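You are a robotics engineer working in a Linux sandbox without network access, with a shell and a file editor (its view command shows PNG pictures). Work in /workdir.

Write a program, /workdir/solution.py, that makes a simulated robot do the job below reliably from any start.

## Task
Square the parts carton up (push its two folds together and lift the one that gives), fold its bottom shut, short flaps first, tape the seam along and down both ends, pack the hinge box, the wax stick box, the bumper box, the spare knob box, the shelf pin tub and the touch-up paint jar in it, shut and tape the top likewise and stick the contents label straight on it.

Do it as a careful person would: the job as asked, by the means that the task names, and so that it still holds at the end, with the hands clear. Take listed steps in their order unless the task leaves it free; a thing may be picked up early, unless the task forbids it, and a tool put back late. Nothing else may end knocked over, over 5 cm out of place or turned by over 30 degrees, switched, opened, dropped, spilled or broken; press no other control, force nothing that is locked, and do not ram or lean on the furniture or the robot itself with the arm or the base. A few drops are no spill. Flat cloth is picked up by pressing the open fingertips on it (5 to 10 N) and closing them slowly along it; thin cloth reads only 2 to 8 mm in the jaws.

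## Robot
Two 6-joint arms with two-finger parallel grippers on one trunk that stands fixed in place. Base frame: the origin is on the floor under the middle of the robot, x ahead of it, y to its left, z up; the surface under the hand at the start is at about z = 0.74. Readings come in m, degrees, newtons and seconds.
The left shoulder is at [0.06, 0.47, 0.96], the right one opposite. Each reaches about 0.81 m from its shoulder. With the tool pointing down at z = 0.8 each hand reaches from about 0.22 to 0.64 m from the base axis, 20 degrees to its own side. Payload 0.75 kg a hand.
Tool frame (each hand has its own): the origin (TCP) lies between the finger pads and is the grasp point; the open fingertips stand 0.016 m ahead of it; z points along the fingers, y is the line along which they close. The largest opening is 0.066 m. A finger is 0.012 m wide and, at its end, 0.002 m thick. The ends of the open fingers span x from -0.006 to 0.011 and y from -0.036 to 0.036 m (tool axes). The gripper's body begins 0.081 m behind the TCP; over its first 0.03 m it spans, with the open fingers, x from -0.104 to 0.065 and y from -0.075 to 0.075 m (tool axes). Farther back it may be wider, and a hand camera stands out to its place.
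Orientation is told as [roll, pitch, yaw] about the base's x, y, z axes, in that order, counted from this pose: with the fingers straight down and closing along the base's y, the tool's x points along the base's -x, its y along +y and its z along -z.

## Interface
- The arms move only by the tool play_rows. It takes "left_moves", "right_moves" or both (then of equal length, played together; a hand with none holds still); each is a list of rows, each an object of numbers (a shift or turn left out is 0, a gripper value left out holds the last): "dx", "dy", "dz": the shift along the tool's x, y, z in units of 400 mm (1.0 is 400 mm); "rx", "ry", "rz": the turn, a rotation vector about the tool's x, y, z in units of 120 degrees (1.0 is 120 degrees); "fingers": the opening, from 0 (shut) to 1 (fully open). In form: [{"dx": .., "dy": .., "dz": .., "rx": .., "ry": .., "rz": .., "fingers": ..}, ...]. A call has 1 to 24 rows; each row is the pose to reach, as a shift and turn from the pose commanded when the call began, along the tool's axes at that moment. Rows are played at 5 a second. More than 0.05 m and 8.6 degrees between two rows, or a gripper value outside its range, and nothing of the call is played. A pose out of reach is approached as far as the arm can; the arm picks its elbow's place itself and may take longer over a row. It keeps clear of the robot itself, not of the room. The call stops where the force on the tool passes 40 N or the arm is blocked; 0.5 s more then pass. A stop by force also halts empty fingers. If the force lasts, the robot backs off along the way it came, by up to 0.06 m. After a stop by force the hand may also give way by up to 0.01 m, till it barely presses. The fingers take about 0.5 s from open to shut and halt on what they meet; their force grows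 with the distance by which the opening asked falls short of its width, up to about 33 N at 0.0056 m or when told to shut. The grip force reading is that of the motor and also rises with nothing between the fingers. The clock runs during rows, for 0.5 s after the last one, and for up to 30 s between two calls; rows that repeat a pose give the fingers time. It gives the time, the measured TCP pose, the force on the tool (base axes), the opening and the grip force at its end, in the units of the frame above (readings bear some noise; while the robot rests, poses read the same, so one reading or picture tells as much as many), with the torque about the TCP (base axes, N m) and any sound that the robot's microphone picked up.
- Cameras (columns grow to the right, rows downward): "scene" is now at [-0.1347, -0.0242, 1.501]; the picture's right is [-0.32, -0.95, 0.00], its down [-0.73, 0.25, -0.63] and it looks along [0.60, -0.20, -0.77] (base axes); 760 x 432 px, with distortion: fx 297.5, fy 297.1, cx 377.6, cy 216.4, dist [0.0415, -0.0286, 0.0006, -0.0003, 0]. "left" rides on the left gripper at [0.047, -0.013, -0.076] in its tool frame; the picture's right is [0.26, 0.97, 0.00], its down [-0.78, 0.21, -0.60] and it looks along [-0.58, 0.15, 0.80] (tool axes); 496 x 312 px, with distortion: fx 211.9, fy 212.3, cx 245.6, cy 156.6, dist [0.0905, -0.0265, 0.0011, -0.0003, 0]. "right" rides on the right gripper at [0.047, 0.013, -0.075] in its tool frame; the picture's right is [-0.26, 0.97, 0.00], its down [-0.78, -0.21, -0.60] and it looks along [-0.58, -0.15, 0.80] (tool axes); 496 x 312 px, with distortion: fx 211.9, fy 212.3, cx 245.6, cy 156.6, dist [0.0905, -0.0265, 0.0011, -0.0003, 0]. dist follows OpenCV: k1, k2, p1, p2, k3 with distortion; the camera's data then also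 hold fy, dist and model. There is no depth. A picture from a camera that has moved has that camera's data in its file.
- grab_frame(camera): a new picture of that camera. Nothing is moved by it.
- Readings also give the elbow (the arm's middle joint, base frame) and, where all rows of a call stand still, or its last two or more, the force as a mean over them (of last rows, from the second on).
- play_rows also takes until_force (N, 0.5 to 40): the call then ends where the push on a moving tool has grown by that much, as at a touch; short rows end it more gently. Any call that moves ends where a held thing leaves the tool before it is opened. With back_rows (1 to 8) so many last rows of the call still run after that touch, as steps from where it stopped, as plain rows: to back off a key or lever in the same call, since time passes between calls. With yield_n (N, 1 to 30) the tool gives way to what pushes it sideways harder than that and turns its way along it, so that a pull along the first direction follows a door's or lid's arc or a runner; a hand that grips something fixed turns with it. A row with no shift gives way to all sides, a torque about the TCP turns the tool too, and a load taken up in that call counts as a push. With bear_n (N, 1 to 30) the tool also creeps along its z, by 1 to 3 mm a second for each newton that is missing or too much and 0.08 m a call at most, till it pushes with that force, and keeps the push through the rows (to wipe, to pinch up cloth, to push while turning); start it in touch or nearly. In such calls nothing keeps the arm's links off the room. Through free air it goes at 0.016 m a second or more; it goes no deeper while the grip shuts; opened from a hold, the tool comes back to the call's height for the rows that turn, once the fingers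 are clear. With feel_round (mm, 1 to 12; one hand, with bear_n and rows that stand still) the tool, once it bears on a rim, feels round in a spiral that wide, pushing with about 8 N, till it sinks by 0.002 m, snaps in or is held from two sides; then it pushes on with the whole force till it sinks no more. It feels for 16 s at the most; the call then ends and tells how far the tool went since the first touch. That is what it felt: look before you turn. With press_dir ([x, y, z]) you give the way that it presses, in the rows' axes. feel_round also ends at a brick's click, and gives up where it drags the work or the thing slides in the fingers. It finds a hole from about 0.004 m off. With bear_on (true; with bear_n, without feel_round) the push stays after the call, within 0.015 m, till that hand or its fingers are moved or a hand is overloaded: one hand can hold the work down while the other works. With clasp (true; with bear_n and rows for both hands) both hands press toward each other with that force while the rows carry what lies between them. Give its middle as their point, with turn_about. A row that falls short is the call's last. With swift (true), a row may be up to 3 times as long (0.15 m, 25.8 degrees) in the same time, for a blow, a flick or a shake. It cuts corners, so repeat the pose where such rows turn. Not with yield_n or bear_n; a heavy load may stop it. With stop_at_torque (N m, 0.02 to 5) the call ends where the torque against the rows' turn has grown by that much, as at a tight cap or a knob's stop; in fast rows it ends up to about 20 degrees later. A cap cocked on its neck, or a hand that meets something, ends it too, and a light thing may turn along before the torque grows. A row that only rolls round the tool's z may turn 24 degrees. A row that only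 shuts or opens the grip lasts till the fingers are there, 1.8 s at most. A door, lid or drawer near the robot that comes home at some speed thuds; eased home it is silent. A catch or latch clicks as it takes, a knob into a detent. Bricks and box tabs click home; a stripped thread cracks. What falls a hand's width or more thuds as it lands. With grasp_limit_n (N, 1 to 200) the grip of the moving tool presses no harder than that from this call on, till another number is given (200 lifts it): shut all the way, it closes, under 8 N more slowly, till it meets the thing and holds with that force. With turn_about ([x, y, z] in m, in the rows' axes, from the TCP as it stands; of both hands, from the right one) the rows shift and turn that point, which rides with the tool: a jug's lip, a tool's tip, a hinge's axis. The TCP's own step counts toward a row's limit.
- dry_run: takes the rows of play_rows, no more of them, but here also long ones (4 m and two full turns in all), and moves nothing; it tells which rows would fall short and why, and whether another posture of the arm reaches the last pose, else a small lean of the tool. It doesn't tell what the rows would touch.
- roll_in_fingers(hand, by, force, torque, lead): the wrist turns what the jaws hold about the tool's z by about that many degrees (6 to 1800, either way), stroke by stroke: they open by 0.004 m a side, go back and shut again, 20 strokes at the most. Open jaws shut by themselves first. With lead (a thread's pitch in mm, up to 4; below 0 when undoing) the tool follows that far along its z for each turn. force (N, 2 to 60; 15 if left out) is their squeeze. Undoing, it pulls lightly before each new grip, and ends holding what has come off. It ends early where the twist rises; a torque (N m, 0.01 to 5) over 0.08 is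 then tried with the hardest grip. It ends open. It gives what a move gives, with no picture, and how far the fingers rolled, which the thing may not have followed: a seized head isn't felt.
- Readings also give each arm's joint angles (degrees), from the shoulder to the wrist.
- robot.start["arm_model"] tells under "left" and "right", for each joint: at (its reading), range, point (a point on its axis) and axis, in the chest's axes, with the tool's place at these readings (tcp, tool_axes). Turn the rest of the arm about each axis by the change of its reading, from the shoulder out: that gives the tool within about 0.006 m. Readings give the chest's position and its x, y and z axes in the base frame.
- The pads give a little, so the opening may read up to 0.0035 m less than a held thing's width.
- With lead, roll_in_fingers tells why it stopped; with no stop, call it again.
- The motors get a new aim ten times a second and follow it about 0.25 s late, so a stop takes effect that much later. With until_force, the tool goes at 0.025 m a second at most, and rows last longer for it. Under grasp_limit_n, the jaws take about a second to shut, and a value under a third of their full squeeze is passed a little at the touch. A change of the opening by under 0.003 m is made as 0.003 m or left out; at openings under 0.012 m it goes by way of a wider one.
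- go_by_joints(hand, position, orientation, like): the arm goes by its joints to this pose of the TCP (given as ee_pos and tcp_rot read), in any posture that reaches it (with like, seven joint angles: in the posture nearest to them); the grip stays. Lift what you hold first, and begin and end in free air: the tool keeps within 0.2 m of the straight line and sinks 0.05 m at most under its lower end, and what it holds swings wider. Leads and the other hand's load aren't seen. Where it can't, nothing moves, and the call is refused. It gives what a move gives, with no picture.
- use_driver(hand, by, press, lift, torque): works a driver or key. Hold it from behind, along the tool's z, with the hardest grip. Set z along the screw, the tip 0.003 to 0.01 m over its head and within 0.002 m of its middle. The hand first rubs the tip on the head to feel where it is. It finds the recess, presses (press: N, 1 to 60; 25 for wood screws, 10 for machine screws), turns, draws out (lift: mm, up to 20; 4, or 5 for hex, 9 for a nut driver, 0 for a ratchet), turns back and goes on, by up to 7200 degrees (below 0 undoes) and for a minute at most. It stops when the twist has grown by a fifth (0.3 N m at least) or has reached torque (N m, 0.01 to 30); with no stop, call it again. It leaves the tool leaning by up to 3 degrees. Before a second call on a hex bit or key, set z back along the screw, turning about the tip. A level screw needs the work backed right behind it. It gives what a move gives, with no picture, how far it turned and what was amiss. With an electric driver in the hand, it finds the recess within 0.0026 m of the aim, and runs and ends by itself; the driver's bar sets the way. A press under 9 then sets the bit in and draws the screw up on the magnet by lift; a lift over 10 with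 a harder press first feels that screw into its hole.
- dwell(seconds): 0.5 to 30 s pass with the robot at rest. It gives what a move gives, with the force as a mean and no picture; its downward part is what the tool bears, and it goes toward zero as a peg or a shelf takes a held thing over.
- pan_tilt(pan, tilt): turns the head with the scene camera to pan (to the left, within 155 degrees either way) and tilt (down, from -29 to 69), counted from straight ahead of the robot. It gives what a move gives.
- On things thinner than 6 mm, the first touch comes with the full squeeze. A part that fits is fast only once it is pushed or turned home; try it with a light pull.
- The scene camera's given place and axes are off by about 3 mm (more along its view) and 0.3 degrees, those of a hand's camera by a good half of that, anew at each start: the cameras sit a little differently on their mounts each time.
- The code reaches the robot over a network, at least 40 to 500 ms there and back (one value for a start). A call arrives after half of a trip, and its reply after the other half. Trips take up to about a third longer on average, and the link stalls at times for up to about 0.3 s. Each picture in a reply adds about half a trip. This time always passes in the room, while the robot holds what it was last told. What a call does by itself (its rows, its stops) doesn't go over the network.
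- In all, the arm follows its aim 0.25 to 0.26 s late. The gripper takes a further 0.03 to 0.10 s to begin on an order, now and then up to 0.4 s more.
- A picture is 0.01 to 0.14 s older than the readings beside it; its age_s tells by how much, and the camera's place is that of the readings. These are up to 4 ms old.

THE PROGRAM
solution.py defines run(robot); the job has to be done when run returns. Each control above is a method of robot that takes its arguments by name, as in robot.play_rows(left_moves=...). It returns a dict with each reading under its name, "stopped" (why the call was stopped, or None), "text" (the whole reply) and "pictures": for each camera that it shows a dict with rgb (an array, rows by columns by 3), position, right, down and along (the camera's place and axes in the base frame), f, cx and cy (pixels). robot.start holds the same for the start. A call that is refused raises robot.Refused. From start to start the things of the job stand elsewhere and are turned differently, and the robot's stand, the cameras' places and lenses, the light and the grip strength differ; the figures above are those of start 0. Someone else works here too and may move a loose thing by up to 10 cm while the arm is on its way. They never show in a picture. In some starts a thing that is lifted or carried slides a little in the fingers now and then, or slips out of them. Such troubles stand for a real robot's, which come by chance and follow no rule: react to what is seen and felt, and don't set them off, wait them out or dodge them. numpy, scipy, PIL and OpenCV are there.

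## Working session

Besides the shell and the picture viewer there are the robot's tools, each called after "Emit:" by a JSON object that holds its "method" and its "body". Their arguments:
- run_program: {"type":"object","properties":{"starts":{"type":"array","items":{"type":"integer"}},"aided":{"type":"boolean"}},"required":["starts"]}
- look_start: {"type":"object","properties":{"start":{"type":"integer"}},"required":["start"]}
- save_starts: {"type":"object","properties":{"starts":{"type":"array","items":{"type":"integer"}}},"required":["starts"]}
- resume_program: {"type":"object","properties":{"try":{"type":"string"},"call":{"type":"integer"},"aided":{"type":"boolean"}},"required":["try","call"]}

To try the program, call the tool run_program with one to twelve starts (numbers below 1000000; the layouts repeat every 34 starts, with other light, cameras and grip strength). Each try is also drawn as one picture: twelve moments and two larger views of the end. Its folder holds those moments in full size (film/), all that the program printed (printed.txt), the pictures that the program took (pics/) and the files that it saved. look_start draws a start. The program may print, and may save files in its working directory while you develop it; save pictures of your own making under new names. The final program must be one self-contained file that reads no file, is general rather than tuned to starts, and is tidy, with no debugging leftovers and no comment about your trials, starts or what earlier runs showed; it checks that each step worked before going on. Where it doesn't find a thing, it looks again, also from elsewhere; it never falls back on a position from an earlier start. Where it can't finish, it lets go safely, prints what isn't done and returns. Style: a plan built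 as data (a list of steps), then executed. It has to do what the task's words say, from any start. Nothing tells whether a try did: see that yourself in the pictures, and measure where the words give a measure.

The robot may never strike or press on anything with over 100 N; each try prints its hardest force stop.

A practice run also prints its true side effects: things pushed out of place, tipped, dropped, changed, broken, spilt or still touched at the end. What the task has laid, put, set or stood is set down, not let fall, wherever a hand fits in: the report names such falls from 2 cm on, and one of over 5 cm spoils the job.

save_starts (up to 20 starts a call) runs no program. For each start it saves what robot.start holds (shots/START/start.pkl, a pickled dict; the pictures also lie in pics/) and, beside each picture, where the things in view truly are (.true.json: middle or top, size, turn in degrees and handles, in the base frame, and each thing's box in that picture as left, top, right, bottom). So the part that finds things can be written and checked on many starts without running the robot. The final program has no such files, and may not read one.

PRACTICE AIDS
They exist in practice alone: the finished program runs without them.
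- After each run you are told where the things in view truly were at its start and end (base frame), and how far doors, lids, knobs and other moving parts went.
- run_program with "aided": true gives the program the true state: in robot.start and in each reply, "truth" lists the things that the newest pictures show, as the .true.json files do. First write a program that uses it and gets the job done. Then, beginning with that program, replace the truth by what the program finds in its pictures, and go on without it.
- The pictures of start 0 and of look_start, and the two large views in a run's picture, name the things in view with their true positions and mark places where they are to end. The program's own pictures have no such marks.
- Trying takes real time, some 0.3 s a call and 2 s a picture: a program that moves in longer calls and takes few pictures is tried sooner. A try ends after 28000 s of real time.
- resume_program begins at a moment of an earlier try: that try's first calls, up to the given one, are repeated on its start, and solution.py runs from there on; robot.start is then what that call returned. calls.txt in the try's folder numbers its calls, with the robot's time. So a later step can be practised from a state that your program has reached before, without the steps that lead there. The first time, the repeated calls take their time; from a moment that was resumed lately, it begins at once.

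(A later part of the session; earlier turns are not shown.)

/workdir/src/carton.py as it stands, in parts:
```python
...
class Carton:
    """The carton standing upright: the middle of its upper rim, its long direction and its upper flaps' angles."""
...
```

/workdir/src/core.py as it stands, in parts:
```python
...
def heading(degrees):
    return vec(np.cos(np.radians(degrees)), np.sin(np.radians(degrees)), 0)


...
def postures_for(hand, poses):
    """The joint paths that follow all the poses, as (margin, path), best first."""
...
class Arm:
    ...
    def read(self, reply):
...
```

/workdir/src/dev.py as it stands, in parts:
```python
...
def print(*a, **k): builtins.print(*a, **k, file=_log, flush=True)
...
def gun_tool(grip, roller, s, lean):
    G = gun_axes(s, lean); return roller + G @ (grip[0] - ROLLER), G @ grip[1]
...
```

```bash
cd /workdir && cat src/cam.py src/calib.py src/carton.py src/dev.py src/steps0.py src/steps1.py solution.py
```

```text
# ---------------------------------------------------------------- cameras

class View:
    """A picture with its camera model."""

    def __init__(self, picture):
        self.rgb = np.ascontiguousarray(picture["rgb"])
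        self.height, self.width = self.rgb.shape[:2]
        self.p = np.array(picture["position"], float)
        u, _, vt = np.linalg.svd(np.column_stack([picture["right"], picture["down"], picture["along"]]))
        self.R = u @ vt
        self.f = vec(picture["f"], picture.get("fy", picture["f"]))
        self.centre = vec(picture["cx"], picture["cy"])
        self.dist = np.array(picture.get("dist", np.zeros(5)), float)

    def carry(self, old, new):
        """Move the camera with its hand from one tool pose to another."""
        R = new[1] @ old[1].T
        self.p, self.R = new[0] + R @ (self.p - old[0]), R @ self.R

    def adjusted(self, fix):
        """The camera pose after a small shift (mm) and turn (degrees) on its mount."""
        return self.p + self.R @ fix[:3] / 1000, self.R @ turned(fix[3:])

    def _distort(self, x, y):
        k1, k2, p1, p2, k3 = self.dist
        r = np.minimum(x * x + y * y, 2.6)
        g = 1 + r * (k1 + r * (k2 + r * k3))
        return np.stack([x * g + 2 * p1 * x * y + p2 * (r + 2 * x * x),
                         y * g + p1 * (r + 2 * y * y) + 2 * p2 * x * y], -1)

    def project(self, points):
        c = (np.asarray(points, float) - self.p) @ self.R
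        depth = np.maximum(c[..., 2], 1e-3)
        x, y = np.clip(c[..., 0] / depth, -4, 4), np.clip(c[..., 1] / depth, -4, 4)
        return np.where(c[..., 2:] > 0.01, self._distort(x, y) * self.f + self.centre, -1000.0)

    def local_rays(self, pixels):
        wanted = (np.asarray(pixels, float) - self.centre) / self.f
        n = wanted.copy()
        for _ in range(10):
            n = n + wanted - self._distort(n[..., 0], n[..., 1])
        return np.concatenate([n, np.ones_like(n[..., :1])], -1)

    def rays(self, pixels):
        return self.local_rays(pixels) @ self.R.T

    def on_plane(self, pixels, z):
        d = self.rays(pixels)
        return self.p + d * ((z - self.p[2]) / d[..., 2:])

    def shows(self, pixels, margin=2):
        return np.all((pixels > margin) & (pixels < vec(self.width, self.height) - 1 - margin), -1)

    def sample(self, image, pixels):
        shape = pixels.shape[:-1]
        grid = np.clip(pixels, -10, 3000).astype(np.float32).reshape(shape[0], -1, 2)
        return cv2.remap(image, grid[..., 0], grid[..., 1], cv2.INTER_LINEAR).reshape(shape + image.shape[2:])

    def top_view(self, image, xs, ys, z=TABLE):
        """The image laid on a level plane; rows follow xs, columns ys."""
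        x, y = np.meshgrid(xs, ys, indexing="ij")
        return self.sample(image, self.project(np.stack([x, y, np.full_like(x, z)], -1)))


# ---------------------------------------------------------------- calibration on the taped rectangle

MARK = vec(0.328, 0.438)


def blueness(view):
    rgb = view.rgb.astype(np.float32) + 6
    return cv2.GaussianBlur(np.log(rgb[..., 2] / rgb[..., 0]), (0, 0), 0.6)


def find_mark(view):
    """Middle of the blue rectangle on the bench, from a picture that shows most of it."""
    xs, ys = np.arange(0.0, 0.95, 0.003), np.arange(-0.9, 0.25, 0.003)
    top = view.top_view(blueness(view), xs, ys)
    half = np.round(MARK / 0.006).astype(int)
    template = np.zeros(2 * half + 1, np.float32)
    template[[0, -1], :] = template[:, [0, -1]] = 1
    ridges = [np.clip(np.minimum(top - np.roll(top, 6, axis), top - np.roll(top, -6, axis)), 0, 0.8) for axis in (0, 1)]
    score = cv2.filter2D(np.maximum(*ridges), -1, template / template.sum())
    i, j = np.unravel_index(score.argmax(), score.shape)
    if score[i, j] < 0.15:
        raise Trouble("the marked work place is not in view")
    return vec(xs[i], ys[j])


def tape_sightings(view, mark, reach):
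    """Rays to the middle line of the rectangle's tape, each with the outward normal of its side."""
    across = np.arange(-reach - 0.014, reach + 0.014, 0.0005)
    blue, bright = blueness(view), view.rgb.astype(np.float32).sum(2)
    rays, normals = [], []
    for normal, along in ((X, Y), (-X, Y), (Y, X), (-Y, X)):
        middle = np.r_[mark, TABLE] + normal * np.r_[MARK / 2, 0]
        points = middle + np.linspace(-0.46, 0.46, 26)[:, None] * along * np.r_[MARK, 0]
        pixels = view.project(points[:, None] + across[:, None] * normal)
        for point, b, light, seen in zip(points, view.sample(blue, pixels), view.sample(bright, pixels), view.shows(pixels)):
            if seen.sum() < 44:
                continue
            peak = np.argmax(np.where(seen & (light > 150), b, -9))
            base = np.percentile(b[seen], 25)
            level = (b[peak] + base) / 2
            low = high = peak
            while low > 0 and b[low] > level:
                low -= 1
            while high < len(b) - 1 and b[high] > level:
                high += 1
            if b[peak] - base < 0.7 or low < 6 or high > len(b) - 7 or not seen[[low - 6, high + 6]].all():
                continue
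            if max(b[low - 6], b[high + 6]) > base + 0.4:
                continue
            start = across[low] + 0.0005 * (level - b[low]) / (b[low + 1] - b[low])
            end = across[high] - 0.0005 * (level - b[high]) / (b[high - 1] - b[high])
            if 0.008 < end - start < 0.018:
                rays.append(view.local_rays(view.project(point + normal * (start + end) / 2)))
                normals.append(normal[:2])
    return np.reshape(rays, (-1, 3)), np.reshape(normals, (-1, 2))


def tape_misfit(pose, f, mark, rays, normals):
    """Distances in pixels between the sightings and the rectangle."""
    d = rays @ pose[1].T
    t = (TABLE - pose[0][2]) / d[:, 2]
    off = ((pose[0][:2] + d[:, :2] * t[:, None] - mark) * normals).sum(1) - np.abs(normals) @ MARK / 2
    return off / t * f / np.hypot(1, (d[:, :2] * normals).sum(1) / d[:, 2])


def fit_calibration(shots, mark):
    """Joint offsets, camera mount errors and the rectangle's middle that explain the shots (camera, view, joints)."""
    slot = {"left": 0, "right": 6, "scene": 12}
    spread = np.r_[[1.0, 1.0, 1.0, 3.0, 3.0, 3.0] * 2, [2.0] * 3, [0.15] * 3, [2.0] * 3, [0.15] * 3,
                   [3.0] * 3, [0.3] * 3, 30, 30]
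    given = [(view.p, view.R) for _, view, _ in shots]

    def place(x, k):
        camera, view, q = shots[k]
        view.p, view.R = given[k]
        if camera in HANDS:
            view.carry(fk(camera, q), fk(camera, q + np.radians(x[slot[camera]:][:6])))
        view.p, view.R = view.adjusted(x[12 + slot[camera]:][:6])
        return view

    def misfit(x, seen):
        parts = []
        for k in range(len(shots)):
            view = place(x, k)
            parts.append(tape_misfit((view.p, view.R), view.f[0], mark + x[30:] / 1000, *seen[k]))
        return np.concatenate(parts + [0.6 * x / spread])

    x = np.zeros(32)
    for reach, scale in ((0.06, 6.0), (0.03, 2.0), (0.012, 0.6), (0.008, 0.4)):
        seen = [tape_sightings(place(x, k), mark + x[30:] / 1000, reach) for k in range(len(shots))]
        x = least_squares(misfit, x, args=(seen,), loss="cauchy", f_scale=scale, x_scale=spread, max_nfev=25).x
    good = np.split(np.abs(misfit(x, seen)[:-32]) < 0.8, np.cumsum([len(s[0]) for s in seen])[:-1])
    for (_, view, _), pose in zip(shots, given):
        view.p, view.R = pose
    return {"offset": {hand: np.radians(x[slot[hand]:][:6]) for hand in HANDS},
            "fix": {camera: x[12 + slot[camera]:][:6] for camera in slot},
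            "mark": mark + x[30:] / 1000,
            "support": {camera: sum(g.sum() > 12 for g, shot in zip(good, shots) if shot[0] == camera) for camera in slot}}


REST = {"left": (vec(0.30, 0.42, 1.05), DOWN), "right": (vec(0.26, -0.66, 1.10), DOWN)}
CALIBRATION_POSES = {
    "left": [((0.51, 0.0, 0.95), (-40, 50, 80)), ((0.28, -0.09, 0.95), (-50, 60, 90)), ((0.32, 0.09, 0.95), (-180, 70, -90)),
             ((0.29, -0.12, 0.95), (-10, 20, 110)), ((0.36, -0.05, 0.98), (-130, 20, -110)),
             ((0.33, -0.03, 0.97), (-80, 40, -110)), ((0.28, -0.11, 0.96), (-100, 70, -110))],
    "right": [((0.27, -0.59, 0.96), (130, 70, 40)), ((0.49, -0.56, 0.96), (90, 40, 30)), ((0.28, -0.26, 0.96), (170, 80, 110)),
              ((0.29, -0.57, 1.03), (60, 40, 110)), ((0.29, -0.44, 1.0), (-50, 40, -100)),
              ((0.51, -0.16, 0.96), (-20, 90, 60)), ((0.46, -0.28, 0.97), (110, 40, -120))]}


def calibrate(rig):
    """Find the joint offsets and camera mounts from views of the rectangle; returns its middle."""
    rig.swing(REST, {"left": 1, "right": 1})
    rig.call("pan_tilt", pan=-20, tilt=52)
    shots = [("scene", rig.look("scene"), None)]
    mark = find_mark(shots[0][1])
    for hand in HANDS:
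        for p, angles in CALIBRATION_POSES[hand]:
            rig.swing({hand: (vec(*p), aim(*angles))})
            rig.call("dwell", seconds=0.5)
            shots.append((hand, rig.look(hand), rig.arm[hand].q))
        rig.swing({hand: REST[hand]})
    return fit_calibration(shots, mark)


def use_calibration(rig, fit):
    rig.camera_fix = fit["fix"]
    for hand, arm in rig.arm.items():
        arm.goal = arm.goal + fit["offset"][hand] - arm.offset
        arm.offset = fit["offset"][hand]


# ---------------------------------------------------------------- the carton

LENGTH, WIDTH, HEIGHT, BOARD = 0.24, 0.17, 0.101, 0.004
LONG_FLAP, SHORT_FLAP = 0.085, 0.082


def tip(p, R):
    """The tool pose that puts the fingertips at p."""
    return p - 0.016 * R[:, 2], R


class Carton:
    """The carton standing upright: the middle of its upper rim, its long direction and its upper flaps' angles."""

    def __init__(self, middle, along, flaps=(0, 0), shear=0.0):
        self.middle, self.along = np.array(middle, float), unit(vec(*along[:2], 0))
        self.across = np.cross(Z, self.along)
        self.short, self.long = flaps
        self.shear = shear

    def at(self, along, across, up=0.0):
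        return self.middle + (along + across * np.tan(np.radians(self.shear))) * self.along + across * self.across + up * Z

    def hinge(self, kind, side):
        """Middle of an upper flap's crease, and the way in which that flap folds."""
        if kind == "short":
            return self.at(side * (LENGTH / 2 + 0.001), 0, -BOARD), -side * rot(Z, -self.shear) @ self.along
        return self.at(0, side * (WIDTH / 2 + 0.001)), -side * self.across

    def blocks(self, kinds=("short", "long")):
        R = np.column_stack([self.along, self.across, Z])
        depth = self.middle[2] - TABLE
        out = []
        for kind, span, reach, angle in (("short", WIDTH, SHORT_FLAP, self.short), ("long", LENGTH, LONG_FLAP, self.long)):
            for side in (1, -1):
                hinge, inward = self.hinge(kind, side)
                edge = np.cross(Z, inward)
                out.append(block(vec(*hinge[:2], (TABLE + hinge[2]) / 2), (BOARD, span, hinge[2] - TABLE), np.column_stack([inward, edge, Z])))
                if kind in kinds:
                    R = rot(edge, angle) @ np.column_stack([inward, edge, Z])
                    out.append(block(hinge + reach / 2 * R[:, 2], (BOARD, span - 0.005, reach), R))
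        return out


def on_flap(hinge, inward, angle, radius, off=0.0):
    """The point at radius from a flap's crease, off its outer face, when it is folded by angle."""
    c, s = np.cos(np.radians(angle)), np.sin(np.radians(angle))
    return hinge + radius * (c * Z + s * inward) + off * (s * Z - c * inward)
import builtins, pickle, os, json, glob, time
np.set_printoptions(precision=4, suppress=True, linewidth=170)
_log = open('log.txt', 'w')
def print(*a, **k): builtins.print(*a, **k, file=_log, flush=True)
TRUTH = {}
_call = Rig.call
def _dev_call(self, name, **kw):
    self.n = getattr(self, 'n', 0) + 1
    r = _call(self, name, **kw)
    self.fresh = {t['name'].replace('parts carton ', ''): t for t in r.get('truth', []) or []}
    TRUTH.update(self.fresh)
    if 'left_ee_pos' in r:
        odd = [l for l in r["text"].split("\n") if not l.startswith(("time_s", "left_", "right_", "chest", "head", "left joints", "right joints", "truth", "stops so far"))]
        if odd: print("   >>", self.n, [o[:150] for o in odd])
    return r
Rig.call = _dev_call
def carton(g, tag=''):
    T = g.fresh; s = f'#{g.n} {tag} '
    if 'parts carton' in T: t = T['parts carton']; s += f"C{t['centre']} y{t['yaw']:.0f} t{t['tilt']} "
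    for n, t in sorted(T.items(), key=lambda a: a[0].split()[1:]):
        if 'now' in t and (abs(t['now']) > 2.5 or 'wall' in n) and not (n == 'back wall' and 'left wall' in T): s += ''.join(w[0] for w in n.split()[:2]) + f"={t['now']:.0f} "
    print(s)
def show(g, h, tag=''):
    a = g.arm[h]
    print(f"#{g.n} {tag} {h[0]} p{a.pose[0].round(3)} e{((a.pose[0] - a.target[0]) * 1000).round(0)} dq{np.degrees(a.q - a.goal).round(1)} F{a.force.round(0)} o{a.opening}")
def start_id(robot):
    return int(os.getcwd().split('start')[-1].split('_')[0]) if 'start' in os.getcwd() else int(os.environ.get('START', 0))
def dev_rig(robot):
    g = Planner(robot); g.n = 0
    g.fresh = {t['name'].replace('parts carton ', ''): t for t in robot.start.get('truth', [])}; TRUTH.update(g.fresh)
    f = f'/workdir/cache/cal{start_id(robot)}.pkl'
    if os.path.exists(f): fit = pickle.load(open(f, 'rb'))
    else:
        fit = calibrate(g); pickle.dump(fit, open(f, 'wb')); print({k: v for k, v in fit.items() if k != 'offset'}, {h: np.degrees(v).round(2) for h, v in fit['offset'].items()})
    use_calibration(g, fit); g.mark = fit['mark']
    return g
def keep(g, **extra):
    """state for resume_program"""
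    st = {h: (a.sent, a.goal, a.trim, a.load) for h, a in g.arm.items()}; extra['_push'] = {h: a.push for h, a in g.arm.items()}; extra['_world'] = (g.things, g.held)
    if g.reply['time_s'] < 0: return
    extra['_reply'] = {k: v for k, v in g.reply.items() if k != 'pictures'}; extra['_truth'] = dict(TRUTH); extra['_fresh'] = dict(g.fresh)
    pickle.dump((st, extra, g.n), open(f"/workdir/cache/st{start_id(None)}_{g.reply['time_s']:.1f}.pkl", 'wb')); print('KEEP call', g.n, 'time', g.reply['time_s'], [k for k in extra if k[0] != '_'])
def resumed(robot):
    g = dev_rig(robot); t = robot.start['time_s']
    fs = sorted((round(abs(float(f.split('_')[-1][:-4]) - t) * 2), -os.path.getmtime(f), f) for f in glob.glob(f"/workdir/cache/st{start_id(None)}_*.pkl"))
    if not fs or fs[0][0] > 1: print('no kept state', t); return g, {}
    st, extra, g.n = pickle.load(open(fs[0][2], 'rb')); TRUTH.update({**extra.get('_truth', {}), **g.fresh})
    for h, a in g.arm.items(): a.sent, a.goal, a.trim, a.load = st[h]
    for h, f in extra.get('_push', {}).items(): g.arm[h].push = f
    if '_world' in extra: g.things, g.held = extra['_world']
    if '_reply' not in extra and g.fresh: extra.update(_reply={k: v for k, v in robot.start.items() if k != 'pictures'}, _truth=dict(TRUTH), _fresh=dict(g.fresh)); pickle.dump((st, extra, g.n), open(fs[0][2], 'wb'))
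    return g, extra
def flat_frame():
    """A = middle of left fold on the table, u = along walls to the right fold, a = toward the top flaps"""
    f = TRUTH['front bottom flap']; u = -unit(f['axis']); a = unit(np.cross(Z, u))
    m = np.array(f['pivot']) + 0.051 * a; m[2] = TABLE
    return m - 0.12 * u, u, a
def devpick(g, h, n, s):
    t=TRUTH[n]; c=np.array(t['centre']); c[2]=max(c[2],0.759)
    az=azimuth(c-SHOULDER[h]); yaw=az+wrap(t['yaw']-az,180) if 'box' in n else az
    for tilt in range(0,50,5):
        R=rot(np.cross(heading(az),Z),tilt)@rot(Z,yaw)@DOWN
        try:
            if min(joint_margin(ik(h,c+d*Z,R)) for d in (0,0.08))>8: break
        except Trouble: pass
    g.swing({h:(c+0.08*Z,R)},{h:1}); g.settle(h); g.go(h,c,step=0.015); g.settle(h)
    print(n, g.grip(h,0)); g.go(h,c+0.08*Z)
    R2=rot(Z,-yaw if 'box' in n else -az)@R; p=vec(*s,c[2])
    g.swing({h:(p+0.08*Z,R2)}); g.settle(h); g.go(h,p,step=0.015); g.grip(h,1); g.go(h,p+0.08*Z); print(TRUTH[n]['centre'])
def watch(g, n=8, dt=0.5):
    for k in range(n): g.call('dwell', seconds=dt); carton(g, f"t={g.reply['time_s']:.1f}")
def keepview(g, cam, name):
    v = g.look(cam); pickle.dump(v.__dict__, open(f'view_{name}.pkl', 'wb')); return v
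ROLLER = vec(0.2376, -0.0348, 0)
def gun_axes(s, lean):
    c, sn = np.cos(np.radians(lean)), np.sin(np.radians(lean))
    ex = -(c * Z + sn * s); ey = -(c * s - sn * Z)
    return np.column_stack([ex, ey, np.cross(ex, ey)])
def gun_tool(grip, roller, s, lean):
    G = gun_axes(s, lean); return roller + G @ (grip[0] - ROLLER), G @ grip[1]
def gun_state(g, grip, tag=''):
    p, R = g.pose('right'); G = R @ grip[1].T; o = p - G @ grip[0]; t = g.fresh.get('red tape gun')
    s = f"#{g.n} {tag} roller{(o + G @ ROLLER).round(3)} e{((p - g.target('right')[0]) * 1000).round(0)} dq{np.degrees(g.arm['right'].q - g.arm['right'].goal).round(1)} F{g.arm['right'].force.round(0)} o{g.arm['right'].opening}"
    if t: s += f" slip h{(G.T @ (t['handles'][0] - o) * 1000).round(0)} c{((G.T @ (t['centre'] - o) - [.0934, .017, 0]) * 1000).round(0)} tilt {t['tilt']} vs {np.degrees(np.arccos(G[2,2])):.1f}"
    print(s)
def dev_take_gun(g, beta, at=0.05, depth=0.006):
    h = 'right'; grip = (vec(at, 0, -depth), aim(0, 90 - beta))
    for k in range(2):
        t = TRUTH['red tape gun']; G = rot(Z, t['yaw']); P = t['handles'][0] + G @ grip[0]; R = G @ grip[1]
        g.swing({h: (P + 0.08 * Z, R)}, {h: 0.62}); g.look(h)
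    g.settle(h); g.go(h, P + 0.04 * Z); g.settle(h); g.go(h, P, step=0.015); print('grip', g.grip(h, 0)); gun_state(g, grip)
    g.arm[h].load = (5.5, grip[1].T @ (vec(0.11, 0.01, 0) - grip[0]))
    return grip, (P, R)
def fork(u, down, side=1):
    z = -np.cos(np.radians(down)) * u - np.sin(np.radians(down)) * Z
    n = np.cross(np.cross(z, Z), z); return frame(z, side * n), unit(n)
def box_truth(g):
    """centre, u (left->right wall), a (bottom->top), m (front->back wall) from whatever is in view"""
    T = g.fresh; th = np.radians(next((T[n]['now'] if n != 'back wall' else 180 - T[n]['now'] for n in ('left wall', 'right wall', 'back wall') if n in T), 90))
    e = 0.1725 * vec(np.cos(th), 0, np.sin(th)); P, Q = [], []
    mid = {'front': -e / 2, 'back': e / 2, 'left': vec(-0.1225, 0, 0), 'right': vec(0.1225, 0, 0)}
    for n, t in T.items():
        w = n.split()
        if n == 'parts carton': P.append(mid['front']); Q.append(t['centre'])
        elif w[-1] == 'wall': P.append(mid[w[0]]); Q.append(t['centre'])
        elif w[-1] == 'flap': P.append(mid[w[0]] + vec(0, (0.051 if w[0] in ('front', 'back') else 0.047) * (1 if w[1] == 'top' else -1), 0)); Q.append(t['pivot'])
    P, Q = np.array(P), np.array(Q); r, res = Rotation.align_vectors(Q - Q.mean(0), P - P.mean(0)); R = r.as_matrix()
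    c = Q.mean(0) - R @ P.mean(0); print(f'   box c{c.round(3)} u{R[:,0].round(2)} a{R[:,1].round(2)} th{np.degrees(th):.0f} n{len(P)} res{res*1000:.1f}')
    return c, R[:, 0], R[:, 1], R[:, 2]
def true_carton(g, flaps=(0, 0), rim=0.051):
    g.look('scene'); c, u, a, m = box_truth(g); T = g.fresh
    th = next((T[n]['now'] if n != 'back wall' else 180 - T[n]['now'] for n in ('left wall', 'right wall', 'back wall') if n in T), 90)
    K = Carton(c + rim * Z, u, flaps, (90 - th) * np.sign(np.cross(Z, u) @ m)); g.things['carton'] = K.blocks(); return K
L_, R_ = 'left', 'right'
def square(g, A, u, top=138, side=1):
    B = A + 0.24 * u
    stop = aim(azimuth(u) + 15, 48, -90)
    def radial(th): return np.cos(np.radians(th)) * u + np.sin(np.radians(th)) * Z
    def poke(th, push, down=45, press=0.0, lift=0.0):
        R = aim(azimuth(-u), down, side * 28)
        low = R[:, 1] * -np.sign(R[:, 1] @ (Z - u))
        edge = B + 0.004 * Z + (0.17 - press) * radial(th) - push * u + lift * Z
        return edge + 0.006 * R[:, 0] - 0.034 * low - 0.016 * R[:, 2], R
    g.swing({L_: tip(A - 0.015 * u + 0.04 * Z, stop), R_: poke(2, -0.015, lift=0.04)}, {L_: 0, R_: 1})
    g.trace({L_: [tip(A - 0.014 * u - 0.001 * Z, stop)], R_: [poke(2, -0.014, lift=-0.003)]}, step=0.015)
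    g.trace({L_: [tip(A + 0.006 * u - 0.001 * Z, stop)], R_: [poke(2, 0.012, lift=-0.003)]}, step=0.006); show(g, L_); show(g, R_); carton(g)
    g.trace({R_: [poke(8, 0.012), poke(14, 0.012), poke(20, 0.008)]}, step=0.01); show(g, R_); carton(g)
    g.trace({R_: [poke(th, 0.004, np.interp(th, [40, 80], [45, 80])) for th in range(30, 81, 10)]}, step=0.015); show(g, R_); carton(g); g.look('scene')
    g.go(R_, *poke(85, 0.0, 88, lift=-0.002)); show(g, R_); carton(g); g.look('scene')
    g.trace({L_: [tip(A - 0.04 * u + 0.02 * Z, stop), tip(A - 0.15 * u + 0.2 * Z, stop)]}); show(g, R_); carton(g)
    for ths in ((95, 105), (115, 125), (top,)):
        g.trace({R_: [poke(th, 0, 88, lift=-0.002) for th in ths]}, step=0.015); show(g, R_); carton(g)
    g.look('scene'); watch(g, 1, 1)
    g.trace({R_: [poke(th, 0, 88, lift=np.interp(th, [100, 130], [0.004, 0])) for th in range(130, 99, -10)] + [poke(95, 0, 88, lift=0.05)]}, step=0.015); show(g, R_); carton(g); g.look('scene')
def clasp_pose(c, u, side_axis, spread_axis, sign, gap, lean=25):
    """sign +1: left hand (points along u). side_axis: the way the fingers lean"""
    z = np.cos(np.radians(lean)) * sign * u + np.sin(np.radians(lean)) * side_axis
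    R = frame(z, spread_axis)
    if R[:, 0] @ side_axis < 0: R = frame(z, -spread_axis)
    return tip(c - sign * (0.1245 + gap) * u + 0.006 * R[:, 0], R)
def prepare(g, h, poses, fingers=None):
    found = postures_for(h, poses); now = g.arm[h].goal
    m, path = max(found, key=lambda f: min(f[0], 12) - np.abs(f[1][0] - now).sum())
    print('  prepare', h, [round(f[0]) for f in found], np.degrees(path[0]).round())
    if fingers is not None: g.grip(h, fingers, 2)
    t = g.reply['time_s']; g.by_joints(h, path[0]); show(g, h, f"dt={g.reply['time_s'] - t:.1f}")
def flip90(g, c, u, a, to, squeeze=0.013):
    def both(c, T, gap): return {L_: [clasp_pose(c, u, T @ a, T @ Z, 1, gap)], R_: [clasp_pose(c, u, T @ a, T @ Z, -1, gap)]}
    I = np.eye(3); c = c + 0.01 * Z
    ways = {L_: [], R_: []}
    for ph in range(0, 91, 10):
        T = rot(np.cross(Z, a), ph); k = ph / 90; s, co = np.sin(np.radians(ph)), np.cos(np.radians(ph))
        p = c * (1 - k) + to * k; p[2] = TABLE + 0.098 * co + 0.136 * s + 0.025
        for h, w in both(p, T, -squeeze).items(): ways[h] += w
    for h in HANDS: prepare(g, h, both(c + 0.16 * Z, I, 0.05)[h] + both(c, I, 0.025)[h] + ways[h], 1)
    g.trace(both(c, I, 0.025)); g.settle(L_); g.settle(R_)
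    g.trace(both(c, I, -squeeze), step=0.01); show(g, L_); show(g, R_); carton(g); g.look('scene')
    for k in range(0, 10, 2):
        g.trace({h: w[k:k + 2] for h, w in ways.items()}, step=0.012, turn=4); box_truth(g)
        if (g.pose(R_)[0] - g.target(R_)[0]) @ u < 0.004:
            print('lost'); g.trace({h: [(g.target(h)[0] + s * 0.05 * u, g.target(h)[1])] for h, s in ((L_, -1), (R_, 1))}); g.look('scene'); return False
    g.look('scene')
    p[2] = TABLE + 0.136 - 0.002
    g.trace(both(p, T, -squeeze), step=0.006); show(g, L_); show(g, R_); carton(g)
    g.trace(both(p, T, 0.03), step=0.015); carton(g); g.look('scene'); box_truth(g); return True
def pinch_flip(g, c, u, a, to, yaw, th=85):
    h = L_; local = vec(0.085 * np.cos(np.radians(th)) - 0.07, -0.111, 0.086); C0 = np.column_stack([u, a, Z])
    z = unit(vec(1, 1, 0)); Rl = frame(z, Z)
    if Rl[1, 0] < 0: Rl = frame(z, -Z)
    def pose(c, C, back=0): return c + C @ (local - back * z), C @ Rl
    way = []
    for ph in range(0, 91, 10):
        k = ph / 90; s, co = np.sin(np.radians(ph)), np.cos(np.radians(ph))
        p = c * (1 - k) + to * k; p[2] = TABLE + 0.089 * co + 0.136 * s + 0.04
        way.append(pose(p, rot(Z, yaw * k) @ rot(np.cross(Z, a), ph) @ C0))
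    start = pose(c, C0, 0.07)
    prepare(g, h, [(start[0] + 0.08 * Z, start[1]), start, pose(c, C0)] + way, 0.6)
    g.go(h, *start); g.settle(h); g.go(h, *pose(c, C0), step=0.015); g.settle(h); carton(g); print('grip', g.grip(h, 0)); carton(g); g.look('scene')
    for k in range(0, 10, 2):
        g.trace({h: way[k:k + 2]}, step=0.02); show(g, h); box_truth(g); carton(g)
    g.look('scene')
    for dz in (-0.015, -0.015, -0.012): g.shift(h, dz * Z); show(g, h); box_truth(g); carton(g)
    g.look('scene')
def flap_tip(hinge, inward, th, r=0.065, off=0.004):
    t = np.radians(th); return hinge + r * (np.cos(t) * Z + np.sin(t) * inward) + off * (np.sin(t) * Z - np.cos(t) * inward)
def flap_way(K, kind, side, R, angles, radius, moment, shift=0.0):
    hinge, inward = K.hinge(kind, side); way = []
    hinge = hinge + shift * (K.along if kind == 'long' else K.across)
    for a in angles:
        r = radius(a); p = on_flap(hinge, inward, a, r, 0.006)
        way.append((*tip(p, R), (on_flap(hinge, inward, a, r, -0.994) - p) * moment(a) / r))
    return way
def square_by_pinch(g, K):
    hinge, inward = K.hinge('short', 1); w0 = np.cross(inward, Z); corner = hinge + 0.085 * w0
    def pinch(shear, back=0):
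        w = rot(Z, -shear) @ K.across; z = unit(-Z + 0.3 * w); R = frame(z, np.cross(Z, w))
        if R[:, 0] @ w > 0: R = frame(z, -np.cross(Z, w))
        return corner - 0.095 * w + 0.07 * Z - back * z, R
    g.make_ready(R_, [pinch(K.shear, 0.05), pinch(K.shear), pinch(-4)], 0.5)
    g.settle(R_); g.go(R_, *pinch(K.shear), step=0.015); g.settle(R_); print(g.grip(R_, 0)); carton(g)
    g.go(R_, *pinch(-4), step=0.01); carton(g)
    g.grip(L_, 0.5); p, R = g.target(L_); g.go(L_, p - 0.04 * R[:, 2] + 0.04 * Z); carton(g)
    g.grip(R_, 0.6); g.go(R_, *pinch(-4, 0.05)); carton(g)
def gun_balls(grip):
    b = [(x, 0, 0, 0.018) for x in np.linspace(-0.05, 0.08, 6)] + [(0.1326 + 0.028 * np.cos(a), 0.0264 + 0.028 * np.sin(a), 0, 0.032) for a in np.arange(6) * np.pi / 3]
    b += [(0.2376, -0.0348, z, 0.0125) for z in (-0.016, 0, 0.016)] + [(0.2, -0.02, 0, 0.02)]
    b = np.array(b); b[:, :3] = (b[:, :3] - grip[0]) @ grip[1]; return b
def hold_flaps(g, K, at=-0.07, force=14, down=50, roll=0):
    R = aim(azimuth(K.along), down, roll)
    way = [(*tip(K.at(at, 0, h), R), -f * Z) for h, f in ((0.085, 0), (0.05, 0), (0.03, 3), (0.004, force))]
    g.make_ready(L_, way, 1); g.settle(L_); g.trace({L_: way[1:]}, step=0.012); show(g, L_); carton(g)
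for _f in ('core','world','cam','calib','carton','dev'): exec(compile(open(f'/workdir/src/{_f}.py').read(),_f,'exec'))
exec(open('/workdir/src/steps0.py').read()); exec(open('/workdir/src/steps1.py').read())
def run(robot):
    g,_=resumed(robot)
    K=true_carton(g,(88,51))
    g.trace({h:[(g.target(h)[0]+0.02*Z-0.03*g.target(h)[1][:,2],g.target(h)[1])] for h in HANDS})
    g.things['card']=[block((0.72,-0.4,0.87),(0.12,0.4,0.26))]
    g.make_ready(L_,[(vec(.3,.15,1.05),aim(-55,60))],1)
    g.make_ready(R_,[(vec(.53,-.42,.85),aim(0,52))],1); g.look(R_)
    g.make_ready(R_,[(vec(.38,-.66,.95),DOWN)],1); g.look('scene')
    grip,home=dev_take_gun(g,31,0.06,0.005); g.held[R_]=gun_balls(grip)
    g.shift(R_,0.15*Z); gun_state(g,grip)
    s=-K.along
    g.make_ready(R_,[gun_tool(grip,K.at(.16,0,-.05),s,-10),gun_tool(grip,K.at(.135,0,.015),s,-5),gun_tool(grip,K.at(0,0,.015),s,45),gun_tool(grip,K.at(-.135,0,.015),s,55),gun_tool(grip,K.at(-.135,0,-.06),s,55)]); g.settle(R_)
    K=true_carton(g,(88,51)); gun_state(g,grip)
    hold_flaps(g,K); g.look('scene'); g.look(L_); g.look(R_)
    keep(g,grip=grip,home=home)
```

```bash
cd /workdir && cat mock.py sh.sh lr.sh; cat /tmp/w/t3.py; ls /tmp/w; ls shots/0 shots/0/pics; cat shots/0/pics/000_scene.true.json
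```

```text
"""kinematic dry check of solution.py: python3 mock.py [start [kept time]]"""
import sys,pickle,json,os,runpy,copy,glob
exec(open('/workdir/src/core.py').read())
class Mock:
    class Refused(Exception): pass
    def __init__(s,n,t=None):
        s.start=pickle.load(open(f'/workdir/shots/{n}/start.pkl','rb')); s.pics=s.start['pictures']
        s.start['truth']=[t for c in('scene','left','right') for t in json.load(open(f'/workdir/shots/{n}/pics/000_{c}.true.json'))['things']]
        s.start['truth'].append({'name': 'red tape gun', 'centre': [0.494, -0.681, 0.769], 'yaw': 10.0, 'tilt': 0,'handles': [[0.405, -0.714, 0.769]]})
        gun=s.start['truth'][-1]
        if t:
            ex=pickle.load(open(f'/workdir/cache/st{n}_{t}.pkl','rb'))[1]; s.start.update(ex['_reply']); s.start['truth']=list({'red tape gun':gun,**ex['_truth'],**ex['_fresh']}.values())
        s.r=dict(s.start); s.r['text']='time_s'; s.r['stopped']=None; A={h:Arm(h,s.r) for h in HANDS}; s.P={h:A[h].reading for h in A}; s.Q={h:A[h].angles for h in A}; s.n=0
        if t:
            for h,x in pickle.load(open(f'/workdir/cache/st{n}_{t}.pkl','rb'))[0].items(): s.P[h]=x[0]
        s.r['time_s']=-1.0
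    def put(s,h):
        q=np.degrees(s.Q[h])*JOINT_SIGN[h]
        s.r[h+'_ee_pos']=s.P[h][0];s.r[h+'_tcp_rot']=Rotation.from_matrix(s.P[h][1]@DOWN.T).as_euler('xyz',degrees=True);s.r[h+'_joint angles']=np.insert(q,2,0)
    def play_rows(s,**k):
        s.n+=1
        for h in SHOULDER:
            p0,R0=s.P[h]
            for row in k.get(h+'_moves',[]):
                p=p0+R0@vec(*[row.get(a,0) for a in('dx','dy','dz')])*.4;R=R0@turned(vec(*[row.get(a,0) for a in('rx','ry','rz')])*120)
                q=ik(h,p,R,s.Q[h])
                if (q<JOINT_RANGE[:,0]).any() or (q>JOINT_RANGE[:,1]).any() or np.abs(q-s.Q[h]).max()>0.6: print('MOCK: bad row call',s.n,h,p,np.degrees(q).round())
                s.P[h]=p,R;s.Q[h]=q
            s.put(h)
        return dict(s.r)
    def go_by_joints(s,hand,position,orientation,like):
        s.n+=1; s.Q[hand]=np.radians(np.delete(like,2))*JOINT_SIGN[hand]; s.P[hand]=vec(*position),Rotation.from_euler('xyz',orientation,degrees=True).as_matrix()@DOWN; s.put(hand); return dict(s.r)
    def __getattr__(s,n):
        def f(**k): s.n+=1; return dict(s.r)
        return f
os.makedirs('/tmp/mock',exist_ok=True);os.chdir('/tmp/mock');n=int(sys.argv[1]) if len(sys.argv)>1 else 0;os.environ['START']=str(n)
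runpy.run_path('/workdir/solution.py')['run'](Mock(n,sys.argv[2] if len(sys.argv)>2 else None));print('mock ok')
#!/bin/bash
# sh.sh N cols scale : log + montage of last N pics
cd /workdir; d=$(./lr.sh); cut -c1-${W:-200} $d/log.txt; [ -n "$1" ] && python3 mont.py /tmp/a.png ${2:-3} ${3:-0.7} $(ls $d/pics/*.png | tail -$1)
#!/bin/bash
# print last run dir
ls -d /workdir/runs/*/ | sort | tail -${1:-1} | head -1
import os,time; os.environ['START']='0'
exec(open('/workdir/hdr.py').read()); exec(open('/workdir/src/steps1.py').read())
import builtins; print=builtins.print
for beta in (28,-25):
  grip=(vec(.06,0,-.005),aim(0,90-beta,180)); print('beta',beta)
  for z in (.93,.85):
   for c in ((.38,-.12),(.40,-.18)):
    row=''
    for az in (110,124,135,150,165,180):
      K=Carton((*c,z),-heading(az)); s=-K.along
      P=[gun_tool(grip,K.at(a,0,h),s,l) for a,h,l in ((.16,-.06,-15),(.135,.0,-15),(.125,.015,0),(.11,.015,45),(0,.015,45),(-.125,.015,55),(-.135,0,60),(-.135,-.06,60),(-.135,-.06,35))]
      try: m,path=postures_for('right',P)[0]; row+=f'{az}:{m:3.0f}({np.degrees(np.abs(np.diff(path,axis=0)).max()):.0f})  '
      except Trouble: row+=f'{az}:  x  '
    print(z,c,row)
log.txt
sol.py
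t1.py
t2.py
t3.py
shots/0:
pics
start.pkl

shots/0/pics:
000_left.json
000_left.png
000_left.true.json
000_right.json
000_right.png
000_right.true.json
000_scene.json
000_scene.png
000_scene.true.json
{"time_s": 0.0, "things": [{"name": "hinge box", "centre": [0.308, 0.049, 0.76], "size": [0.078, 0.044, 0.04], "yaw": 97.0, "tilt": 0, "foot_top_z": [0.74, 0.78], "box": [282, 261, 317, 292]}, {"name": "parts carton inside", "top": [0.425, -0.26, 0.828], "size": [0.228, 0.158], "yaw": -90.0}, {"name": "wax stick box", "centre": [0.345, -0.045, 0.751], "size": [0.075, 0.032, 0.022], "yaw": -89.0, "tilt": 0, "foot_top_z": [0.74, 0.762], "box": [317, 248, 345, 267]}, {"name": "bumper box", "centre": [0.424, 0.112, 0.75], "size": [0.062, 0.04, 0.02], "yaw": 159.0, "tilt": 0, "foot_top_z": [0.74, 0.76], "box": [262, 240, 283, 262]}, {"name": "spare knob box", "centre": [0.42, -0.045, 0.76], "size": [0.046, 0.042, 0.04], "yaw": -89.0, "tilt": 0, "foot_top_z": [0.74, 0.78], "box": [315, 225, 335, 246]}, {"name": "shelf pin tub", "centre": [0.502, 0.003, 0.757], "size": [0.041, 0.041, 0.034], "yaw": 146.0, "tilt": 0, "foot_top_z": [0.74, 0.774], "box": [297, 212, 313, 228]}, {"name": "touch-up paint jar", "centre": [0.414, 0.019, 0.761], "size": [0.041, 0.041, 0.042], "yaw": -159.0, "tilt": 0, "foot_top_z": [0.74, 0.782], "box": [296, 234, 313, 252]}, {"name": "contents label", "centre": [0.59, 0.005, 0.815], "size": [0.076, 0.114, 0.0], "yaw": -90.0, "tilt": 0, "foot_top_z": [0.814, 0.816], "box": [283, 183, 308, 205]}, {"name": "parts carton front bottom flap", "centre": [0.376, -0.26, 0.742], "handles": [[0.341, -0.221, 0.742]], "moves": "turns", "axis": [0.0, 1.0, 0.0], "pivot": [0.419, -0.26, 0.742], "now": 0.0, "shut_open": [90.0, 0.0], "box": [357, 217, 435, 253]}, {"name":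 "parts carton left bottom flap", "centre": [0.38, -0.225, 0.749], "handles": [[0.345, -0.252, 0.75]], "moves": "turns", "axis": [0.0, -1.0, 0.03], "pivot": [0.423, -0.225, 0.749], "now": 0.0, "shut_open": [90.0, 0.0], "box": [356, 216, 415, 252]}, {"name": "parts carton back bottom flap", "centre": [0.376, -0.43, 0.752], "handles": [[0.341, -0.469, 0.752]], "moves": "turns", "axis": [0.0, -1.0, 0.0], "pivot": [0.419, -0.43, 0.752], "now": 0.0, "shut_open": [90.0, 0.0], "box": [406, 199, 484, 237]}, {"name": "parts carton left wall", "centre": [0.47, -0.225, 0.749], "moves": "turns", "axis": [-1.0, 0.0, 0.0], "pivot": [0.47, -0.31, 0.75], "now": 2.0, "shut_open": [90.0, 0.0], "box": [347, 196, 406, 230]}, {"name": "parts carton back wall", "centre": [0.47, -0.43, 0.752], "moves": "turns", "axis": [-1.0, 0.0, 0.0], "pivot": [0.47, -0.55, 0.75], "now": 178.0, "shut_open": [90.0, 0.0], "box": [395, 179, 472, 216]}, {"name": "parts carton left top flap", "centre": [0.56, -0.225, 0.749], "handles": [[0.595, -0.225, 0.749]], "moves": "turns", "axis": [0.0, 1.0, -0.03], "pivot": [0.517, -0.225, 0.749], "now": 0.0, "shut_open": [90.0, 0.0], "box": [342, 179, 394, 208]}, {"name": "parts carton front top flap", "centre": [0.564, -0.26, 0.742], "handles": [[0.599, -0.26, 0.742]], "moves": "turns", "axis": [0.0, -1.0, 0.0], "pivot": [0.521, -0.26, 0.742], "now": 0.0, "shut_open": [90.0, 0.0], "box": [342, 180, 395, 204]}, {"name": "parts carton back top flap", "centre": [0.564, -0.43, 0.752], "handles": [[0.599, -0.43, 0.752]], "moves": "turns", "axis": [0.0, 1.0, 0.0], "pivot": [0.521, -0.43, 0.752], "now": 0.0, "shut_open": [90.0, 0.0], "box": [388, 164, 456, 194]}]}
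```

View /workdir/start0/pics/000_scene.png

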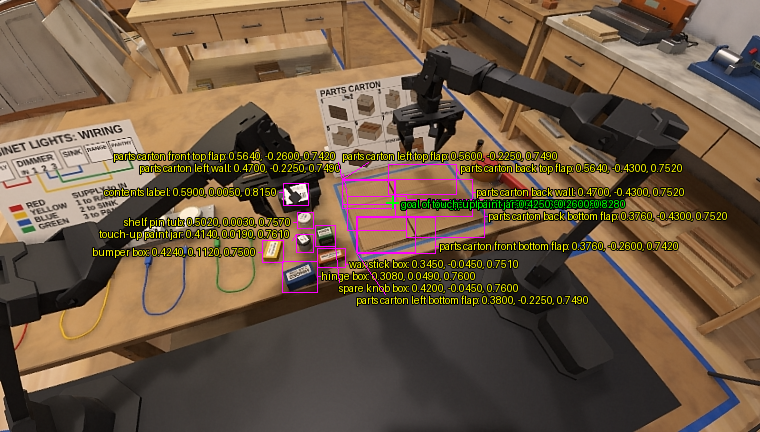

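```bash
cd /workdir && python3 - <<'E'
import json,glob
for n in range(20):
    T={}
    for c in ('scene','left','right'):
        for t in json.load(open(f'shots/{n}/pics/000_{c}.true.json'))['things']: T[t['name']]=t
    g=T.get('red tape gun'); 
    print(n, g and (g['centre'],g['yaw'],g['handles']), [k for k in T if 'carton' not in k and not any(w in k for w in ('box','tub','jar','label','gun'))])
E
ls runs/045_start0/pics | tail -5; ls cache | head -50
```

```text
0 None []
1 None ['blue plug', 'blue light lead']
2 None ['green light lead', 'green plug']
3 None []
4 None ['green light lead', 'green plug']
5 None ['green light lead']
6 None ['green light lead', 'green plug']
7 None []
8 None []
9 None ['green light lead', 'green plug']
10 None []
11 None []
12 None []
13 None ['green light lead', 'green plug']
14 None []
15 None []
16 None ['green light lead']
17 None ['green light lead', 'green plug']
18 None ['blue plug', 'wiring chart', 'blue light lead']
19 None ['green plug', 'green light lead']
264_scene.png
267_scene.json
267_scene.png
270_scene.json
270_scene.png
cal0.pkl
st0_-1.0.pkl
st0_152.6.pkl
st0_177.2.pkl
st0_177.6.pkl
st0_194.4.pkl
st0_194.9.pkl
st0_196.1.pkl
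st0_196.3.pkl
st0_223.3.pkl
st0_224.5.pkl
st0_230.5.pkl
st0_235.4.pkl
st0_240.7.pkl
st0_244.3.pkl
st0_257.7.pkl
st0_262.6.pkl
st0_263.2.pkl
st0_270.4.pkl
st0_290.2.pkl
st0_290.4.pkl
st0_318.4.pkl
st0_337.7.pkl
st0_348.5.pkl
st0_400.8.pkl
st0_494.8.pkl
st0_546.9.pkl
```

```bash
cd /workdir && grep -h "tape gun" runs/*/printed.txt 2>/dev/null | head -5; grep -rh "red tape gun" runs/*/pics/*.true.json 2>/dev/null | head -0; ls runs | tr '\n' ' '; ls runs/045_start0; python3 - <<'E'
import json,glob
seen={}
for f in sorted(glob.glob('/workdir/runs/*/pics/*.true.json')):
    s=f.split('/')[3].split('_')[1]
    if s in seen: continue
    for t in json.load(open(f))['things']:
        if 'gun' in t['name']: seen[s]=t; print(s,t)
E
cat > /tmp/w/t4.py <<'E'
import os,time; os.environ['START']='0'
exec(open('/workdir/hdr.py').read()); exec(open('/workdir/src/steps1.py').read())
import builtins; print=builtins.print
for roll in (180,0):
 for beta in (45,30,15,0,-15,-25):
  grip=(vec(.06,0,-.005),aim(0,90-beta,roll)); 
  G=rot(Z,10); P=vec(.405,-.714,.769)+G@grip[0]
  try: pm=[round(f[0]) for f in postures_for('right',[(P+.1*Z,G@grip[1]),(P,G@grip[1])])]
  except Trouble: pm='x'
  print('roll',roll,'beta',beta,'pick',pm)
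  for z in (.93,.85):
   row=''
   for c in ((.38,-.12),(.44,-.2),(.48,-.05)):
    row+=' | '
    for az in (75,90,105,124,145,165):
      K=Carton((*c,z),-heading(az)); s=-K.along
      P=[gun_tool(grip,K.at(a,0,h),s,l) for a,h,l in ((.16,-.06,-15),(.135,.0,-15),(.125,.015,0),(.11,.015,45),(0,.015,45),(-.125,.015,55),(-.135,0,60),(-.135,-.06,60),(-.135,-.06,35))]
      try: m,path=postures_for('right',P)[0]; row+=f'{m:3.0f} '
      except Trouble: row+=f'  x '
   print('   ',z,row)
E
cd /tmp/w && python3 t4.py
```

```text
{'stopped': None, 'text': 'left hand would fall short: row 1 (row 1: the arm is stretched; short by 0.398 m and 0.0 degrees; no clear posture reaches the last pose from here)', 'left hand would fall short': 'row 1 (row 1: the arm is stretched; short by 0.398 m and 0.0 degrees; no clear posture reaches the last pose from here)', 'truth': [{'name': 'parts carton', 'centre': [0.47, -0.26, 0.742], 'size': [0.24, 0.101, 0.004], 'yaw': -90.0, 'tilt': 0, 'foot_top_z': [0.74, 0.743]}, {'name': 'hinge box', 'centre': [0.308, 0.049, 0.76], 'size': [0.078, 0.044, 0.04], 'yaw': 97.0, 'tilt': 0, 'foot_top_z': [0.74, 0.78]}, {'name': 'parts carton inside', 'top': [0.425, -0.26, 0.828], 'size': [0.228, 0.158], 'yaw': -90.0}, {'name': 'wax stick box', 'centre': [0.345, -0.045, 0.751], 'size': [0.075, 0.032, 0.022], 'yaw': -89.0, 'tilt': 0, 'foot_top_z': [0.74, 0.762]}, {'name': 'bumper box', 'centre': [0.424, 0.112, 0.75], 'size': [0.062, 0.04, 0.02], 'yaw': 159.0, 'tilt': 0, 'foot_top_z': [0.74, 0.76]}, {'name': 'spare knob box', 'centre': [0.42, -0.045, 0.76], 'size': [0.046, 0.042, 0.04], 'yaw': -89.0, 'tilt': 0, 'foot_top_z': [0.74, 0.78]}, {'name': 'shelf pin tub', 'centre': [0.502, 0.003, 0.757], 'size': [0.041, 0.041, 0.034], 'yaw': 146.0, 'tilt': 0, 'foot_top_z':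 [0.74, 0.774]}, {'name': 'touch-up paint jar', 'centre': [0.414, 0.019, 0.761], 'size': [0.041, 0.041, 0.042], 'yaw': -159.0, 'tilt': 0, 'foot_top_z': [0.74, 0.782]}, {'name': 'contents label', 'centre': [0.59, 0.005, 0.815], 'size': [0.076, 0.114, 0.0], 'yaw': -90.0, 'tilt': 0, 'foot_top_z': [0.814, 0.816]}, {'name': 'red tape gun', 'centre': [0.494, -0.681, 0.769], 'size': [0.307, 0.125, 0.058], 'yaw': 10.0, 'tilt': 0, 'foot_top_z': [0.74, 0.798], 'handles': [[0.405, -0.714, 0.769]]}, {'name': 'parts carton back wall', 'centre': [0.47, -0.43, 0.752], 'moves': 'turns', 'axis': [-1.0, 0.0, 0.0], 'pivot': [0.47, -0.55, 0.75], 'now': 178.0, 'shut_open': [90.0, 0.0]}, {'name': 'parts carton back top flap', 'centre': [0.564, -0.43, 0.752], 'handles': [[0.599, -0.43, 0.752]], 'moves': 'turns', 'axis': [0.0, 1.0, 0.0], 'pivot': [0.521, -0.43, 0.752], 'now': 0.0, 'shut_open': [90.0, 0.0]}, {'name': 'parts carton back bottom flap', 'centre': [0.376, -0.43, 0.752], 'handles': [[0.341, -0.469, 0.752]], 'moves': 'turns', 'axis': [0.0, -1.0, 0.0], 'pivot': [0.419, -0.43, 0.752], 'now': 0.0, 'shut_open': [90.0, 0.0]}, {'name': 'label feeder', 'centre': [0.616, 0.005, 0.777], 'size': [0.12, 0.118, 0.075], 'yaw': -90.0, 'tilt': 0, 'foot_top_z': [0.74, 0.815]}, {'name': 'green plug', 'centre': [0.506, 0.172, 0.747], 'size': [0.014, 0.014, 0.048], 'yaw': -90.0, 'tilt': 90, 'foot_top_z': [0.74, 0.754]}, {'name': 'green light lead', 'centre': [0.396, 0.22, 0.743], 'corners': [[0.484, 0.172, 0.747], [0.484, 0.268, 0.747], [0.347, 0.259, 0.742], [0.338, 0.186, 0.742]], 'top_z': 0.747}], 'pictures': {}}
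002_start0 003_start0 004_start0 005_start0 006_start0 007_start0 008_start0 008_start13 008_start4 009_start0 010_start0 011_start0 012_start0 013_start0 014_start0 015_start0 016_start0 017_start0 018_start0 019_start0 020_start0 021_start0 022_start0 023_start0 024_start0 025_start0 026_start0 027_start0 028_start0 029_start0 030_start0 031_start0 032_start0 033_start0 034_start0 035_start0 036_start0 037_start0 038_start0 039_start0 040_start0 041_start0 042_start0 043_start0 044_start0 045_start0 calls.txt
film
film.png
log.txt
pics
printed.txt
solution.py
roll 180 beta 45 pick [29, 29]
    0.93  |   x   x   x   x  29   x  |   x   x   x  30  20   x  |   x   x   x   x   x   x 
    0.85  |   x   x   x  -4  15   x  |   x   x   x  19   8   x  |   x   x   x   x   6   x 
roll 180 beta 30 pick [22, 22]
    0.93  |   x   x   x  15   6   x  |   x   x   6  11   x   x  |   x   x   x   x   9   x 
    0.85  |   x   x   x   x   x  10  |   x   x   x   x   5   7  |   x   x   x   x   x   x 
roll 180 beta 15 pick [29, 9]
    0.93  |   x   x   x   x   8  11  |   x   x   x   3  10  14  |   x   x   x  -5   3   x 
    0.85  |   x   x   x  15  22  25  |   x   x  14  19  28  13  |   x   x   x   4  15   x 
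roll 180 beta 0 pick [31]
    0.93  |   x   x  15  24  29  31  |   x  13  23  28  30  19  |   x   x   x  19  23   x 
    0.85  |   x   x   6  24  36  23  |   x   4  19  32  29  12  |   x   x   x  11  21   x 
roll 180 beta -15 pick [24, 4]
    0.93  |   x   4  21  32  34  27  |   2  20  29  33  32  18  |   x   x   x  22  25   x 
    0.85  |   x   x   5  18  23  12  |   x   2  12  22  16   4  |   x   x   x  12  16   x 
roll 180 beta -25 pick [17, 9]
    0.93  |   x   1   9  18  24  17  |   x   6  14  21  20   9  |   x   x   x  22  21   x 
    0.85  |   x   x   x   5  12   2  |   x   x   x  11   5   x  |   x   x   x  11  11   x 
roll 0 beta 45 pick [29, 29]
    0.93  |   x   x   x   x   x   x  |   x   x   x   x   x   x  |   x   x   x   x   x   x 
    0.85  |   x   x   x   x   x   x  |   x   x   x   x   x   x  |   x   x   x   x   x   x 
roll 0 beta 30 pick [22, 22]
    0.93  |   x   x   x   x   x   x  |   x   x   x   x   x   x  |   x   x   x   x   x   x 
    0.85  |   x   x   x   x   x   x  |   x   x   x   x   x   x  |   x   x   x   x   x   x 
roll 0 beta 15 pick [29, 9]
    0.93  |   x   x   x   x   x   x  |   x   x   x   x   x   x  |   x   x   x  -5   x   x 
    0.85  |   x   x   x   x   x   x  |   x   x   x   x   x   x  |   x   x   x   x   x   x 
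roll 0 beta 0 pick [31]
    0.93  |   x   x   1   x   x   x  |   x   7   x   x   x   5  |   x   x   x   x   x   x 
    0.85  |   x   x   x   x   x   x  |   x   4   x   x   x   4  |   x   x   x   x   x   x 
roll 0 beta -15 pick [24, 4]
    0.93  |   x   4   7   x   x   6  |   2  11   x   x   x  18  |   x   x   x   x   x   x 
    0.85  |   x   x   7   x   x   6  |   x  10   x   x   x   9  |   x   x   x   x   x   x 
roll 0 beta -25 pick [17, 9]
    0.93  |   x  10  10   x   x  21  |   9  15   x   x   8  16  |   x   x   x   x   2   x 
    0.85  |   x   0  11   x   x  14  |   x  10   x   x   8   6  |   x   x   x   x   2   x 
```

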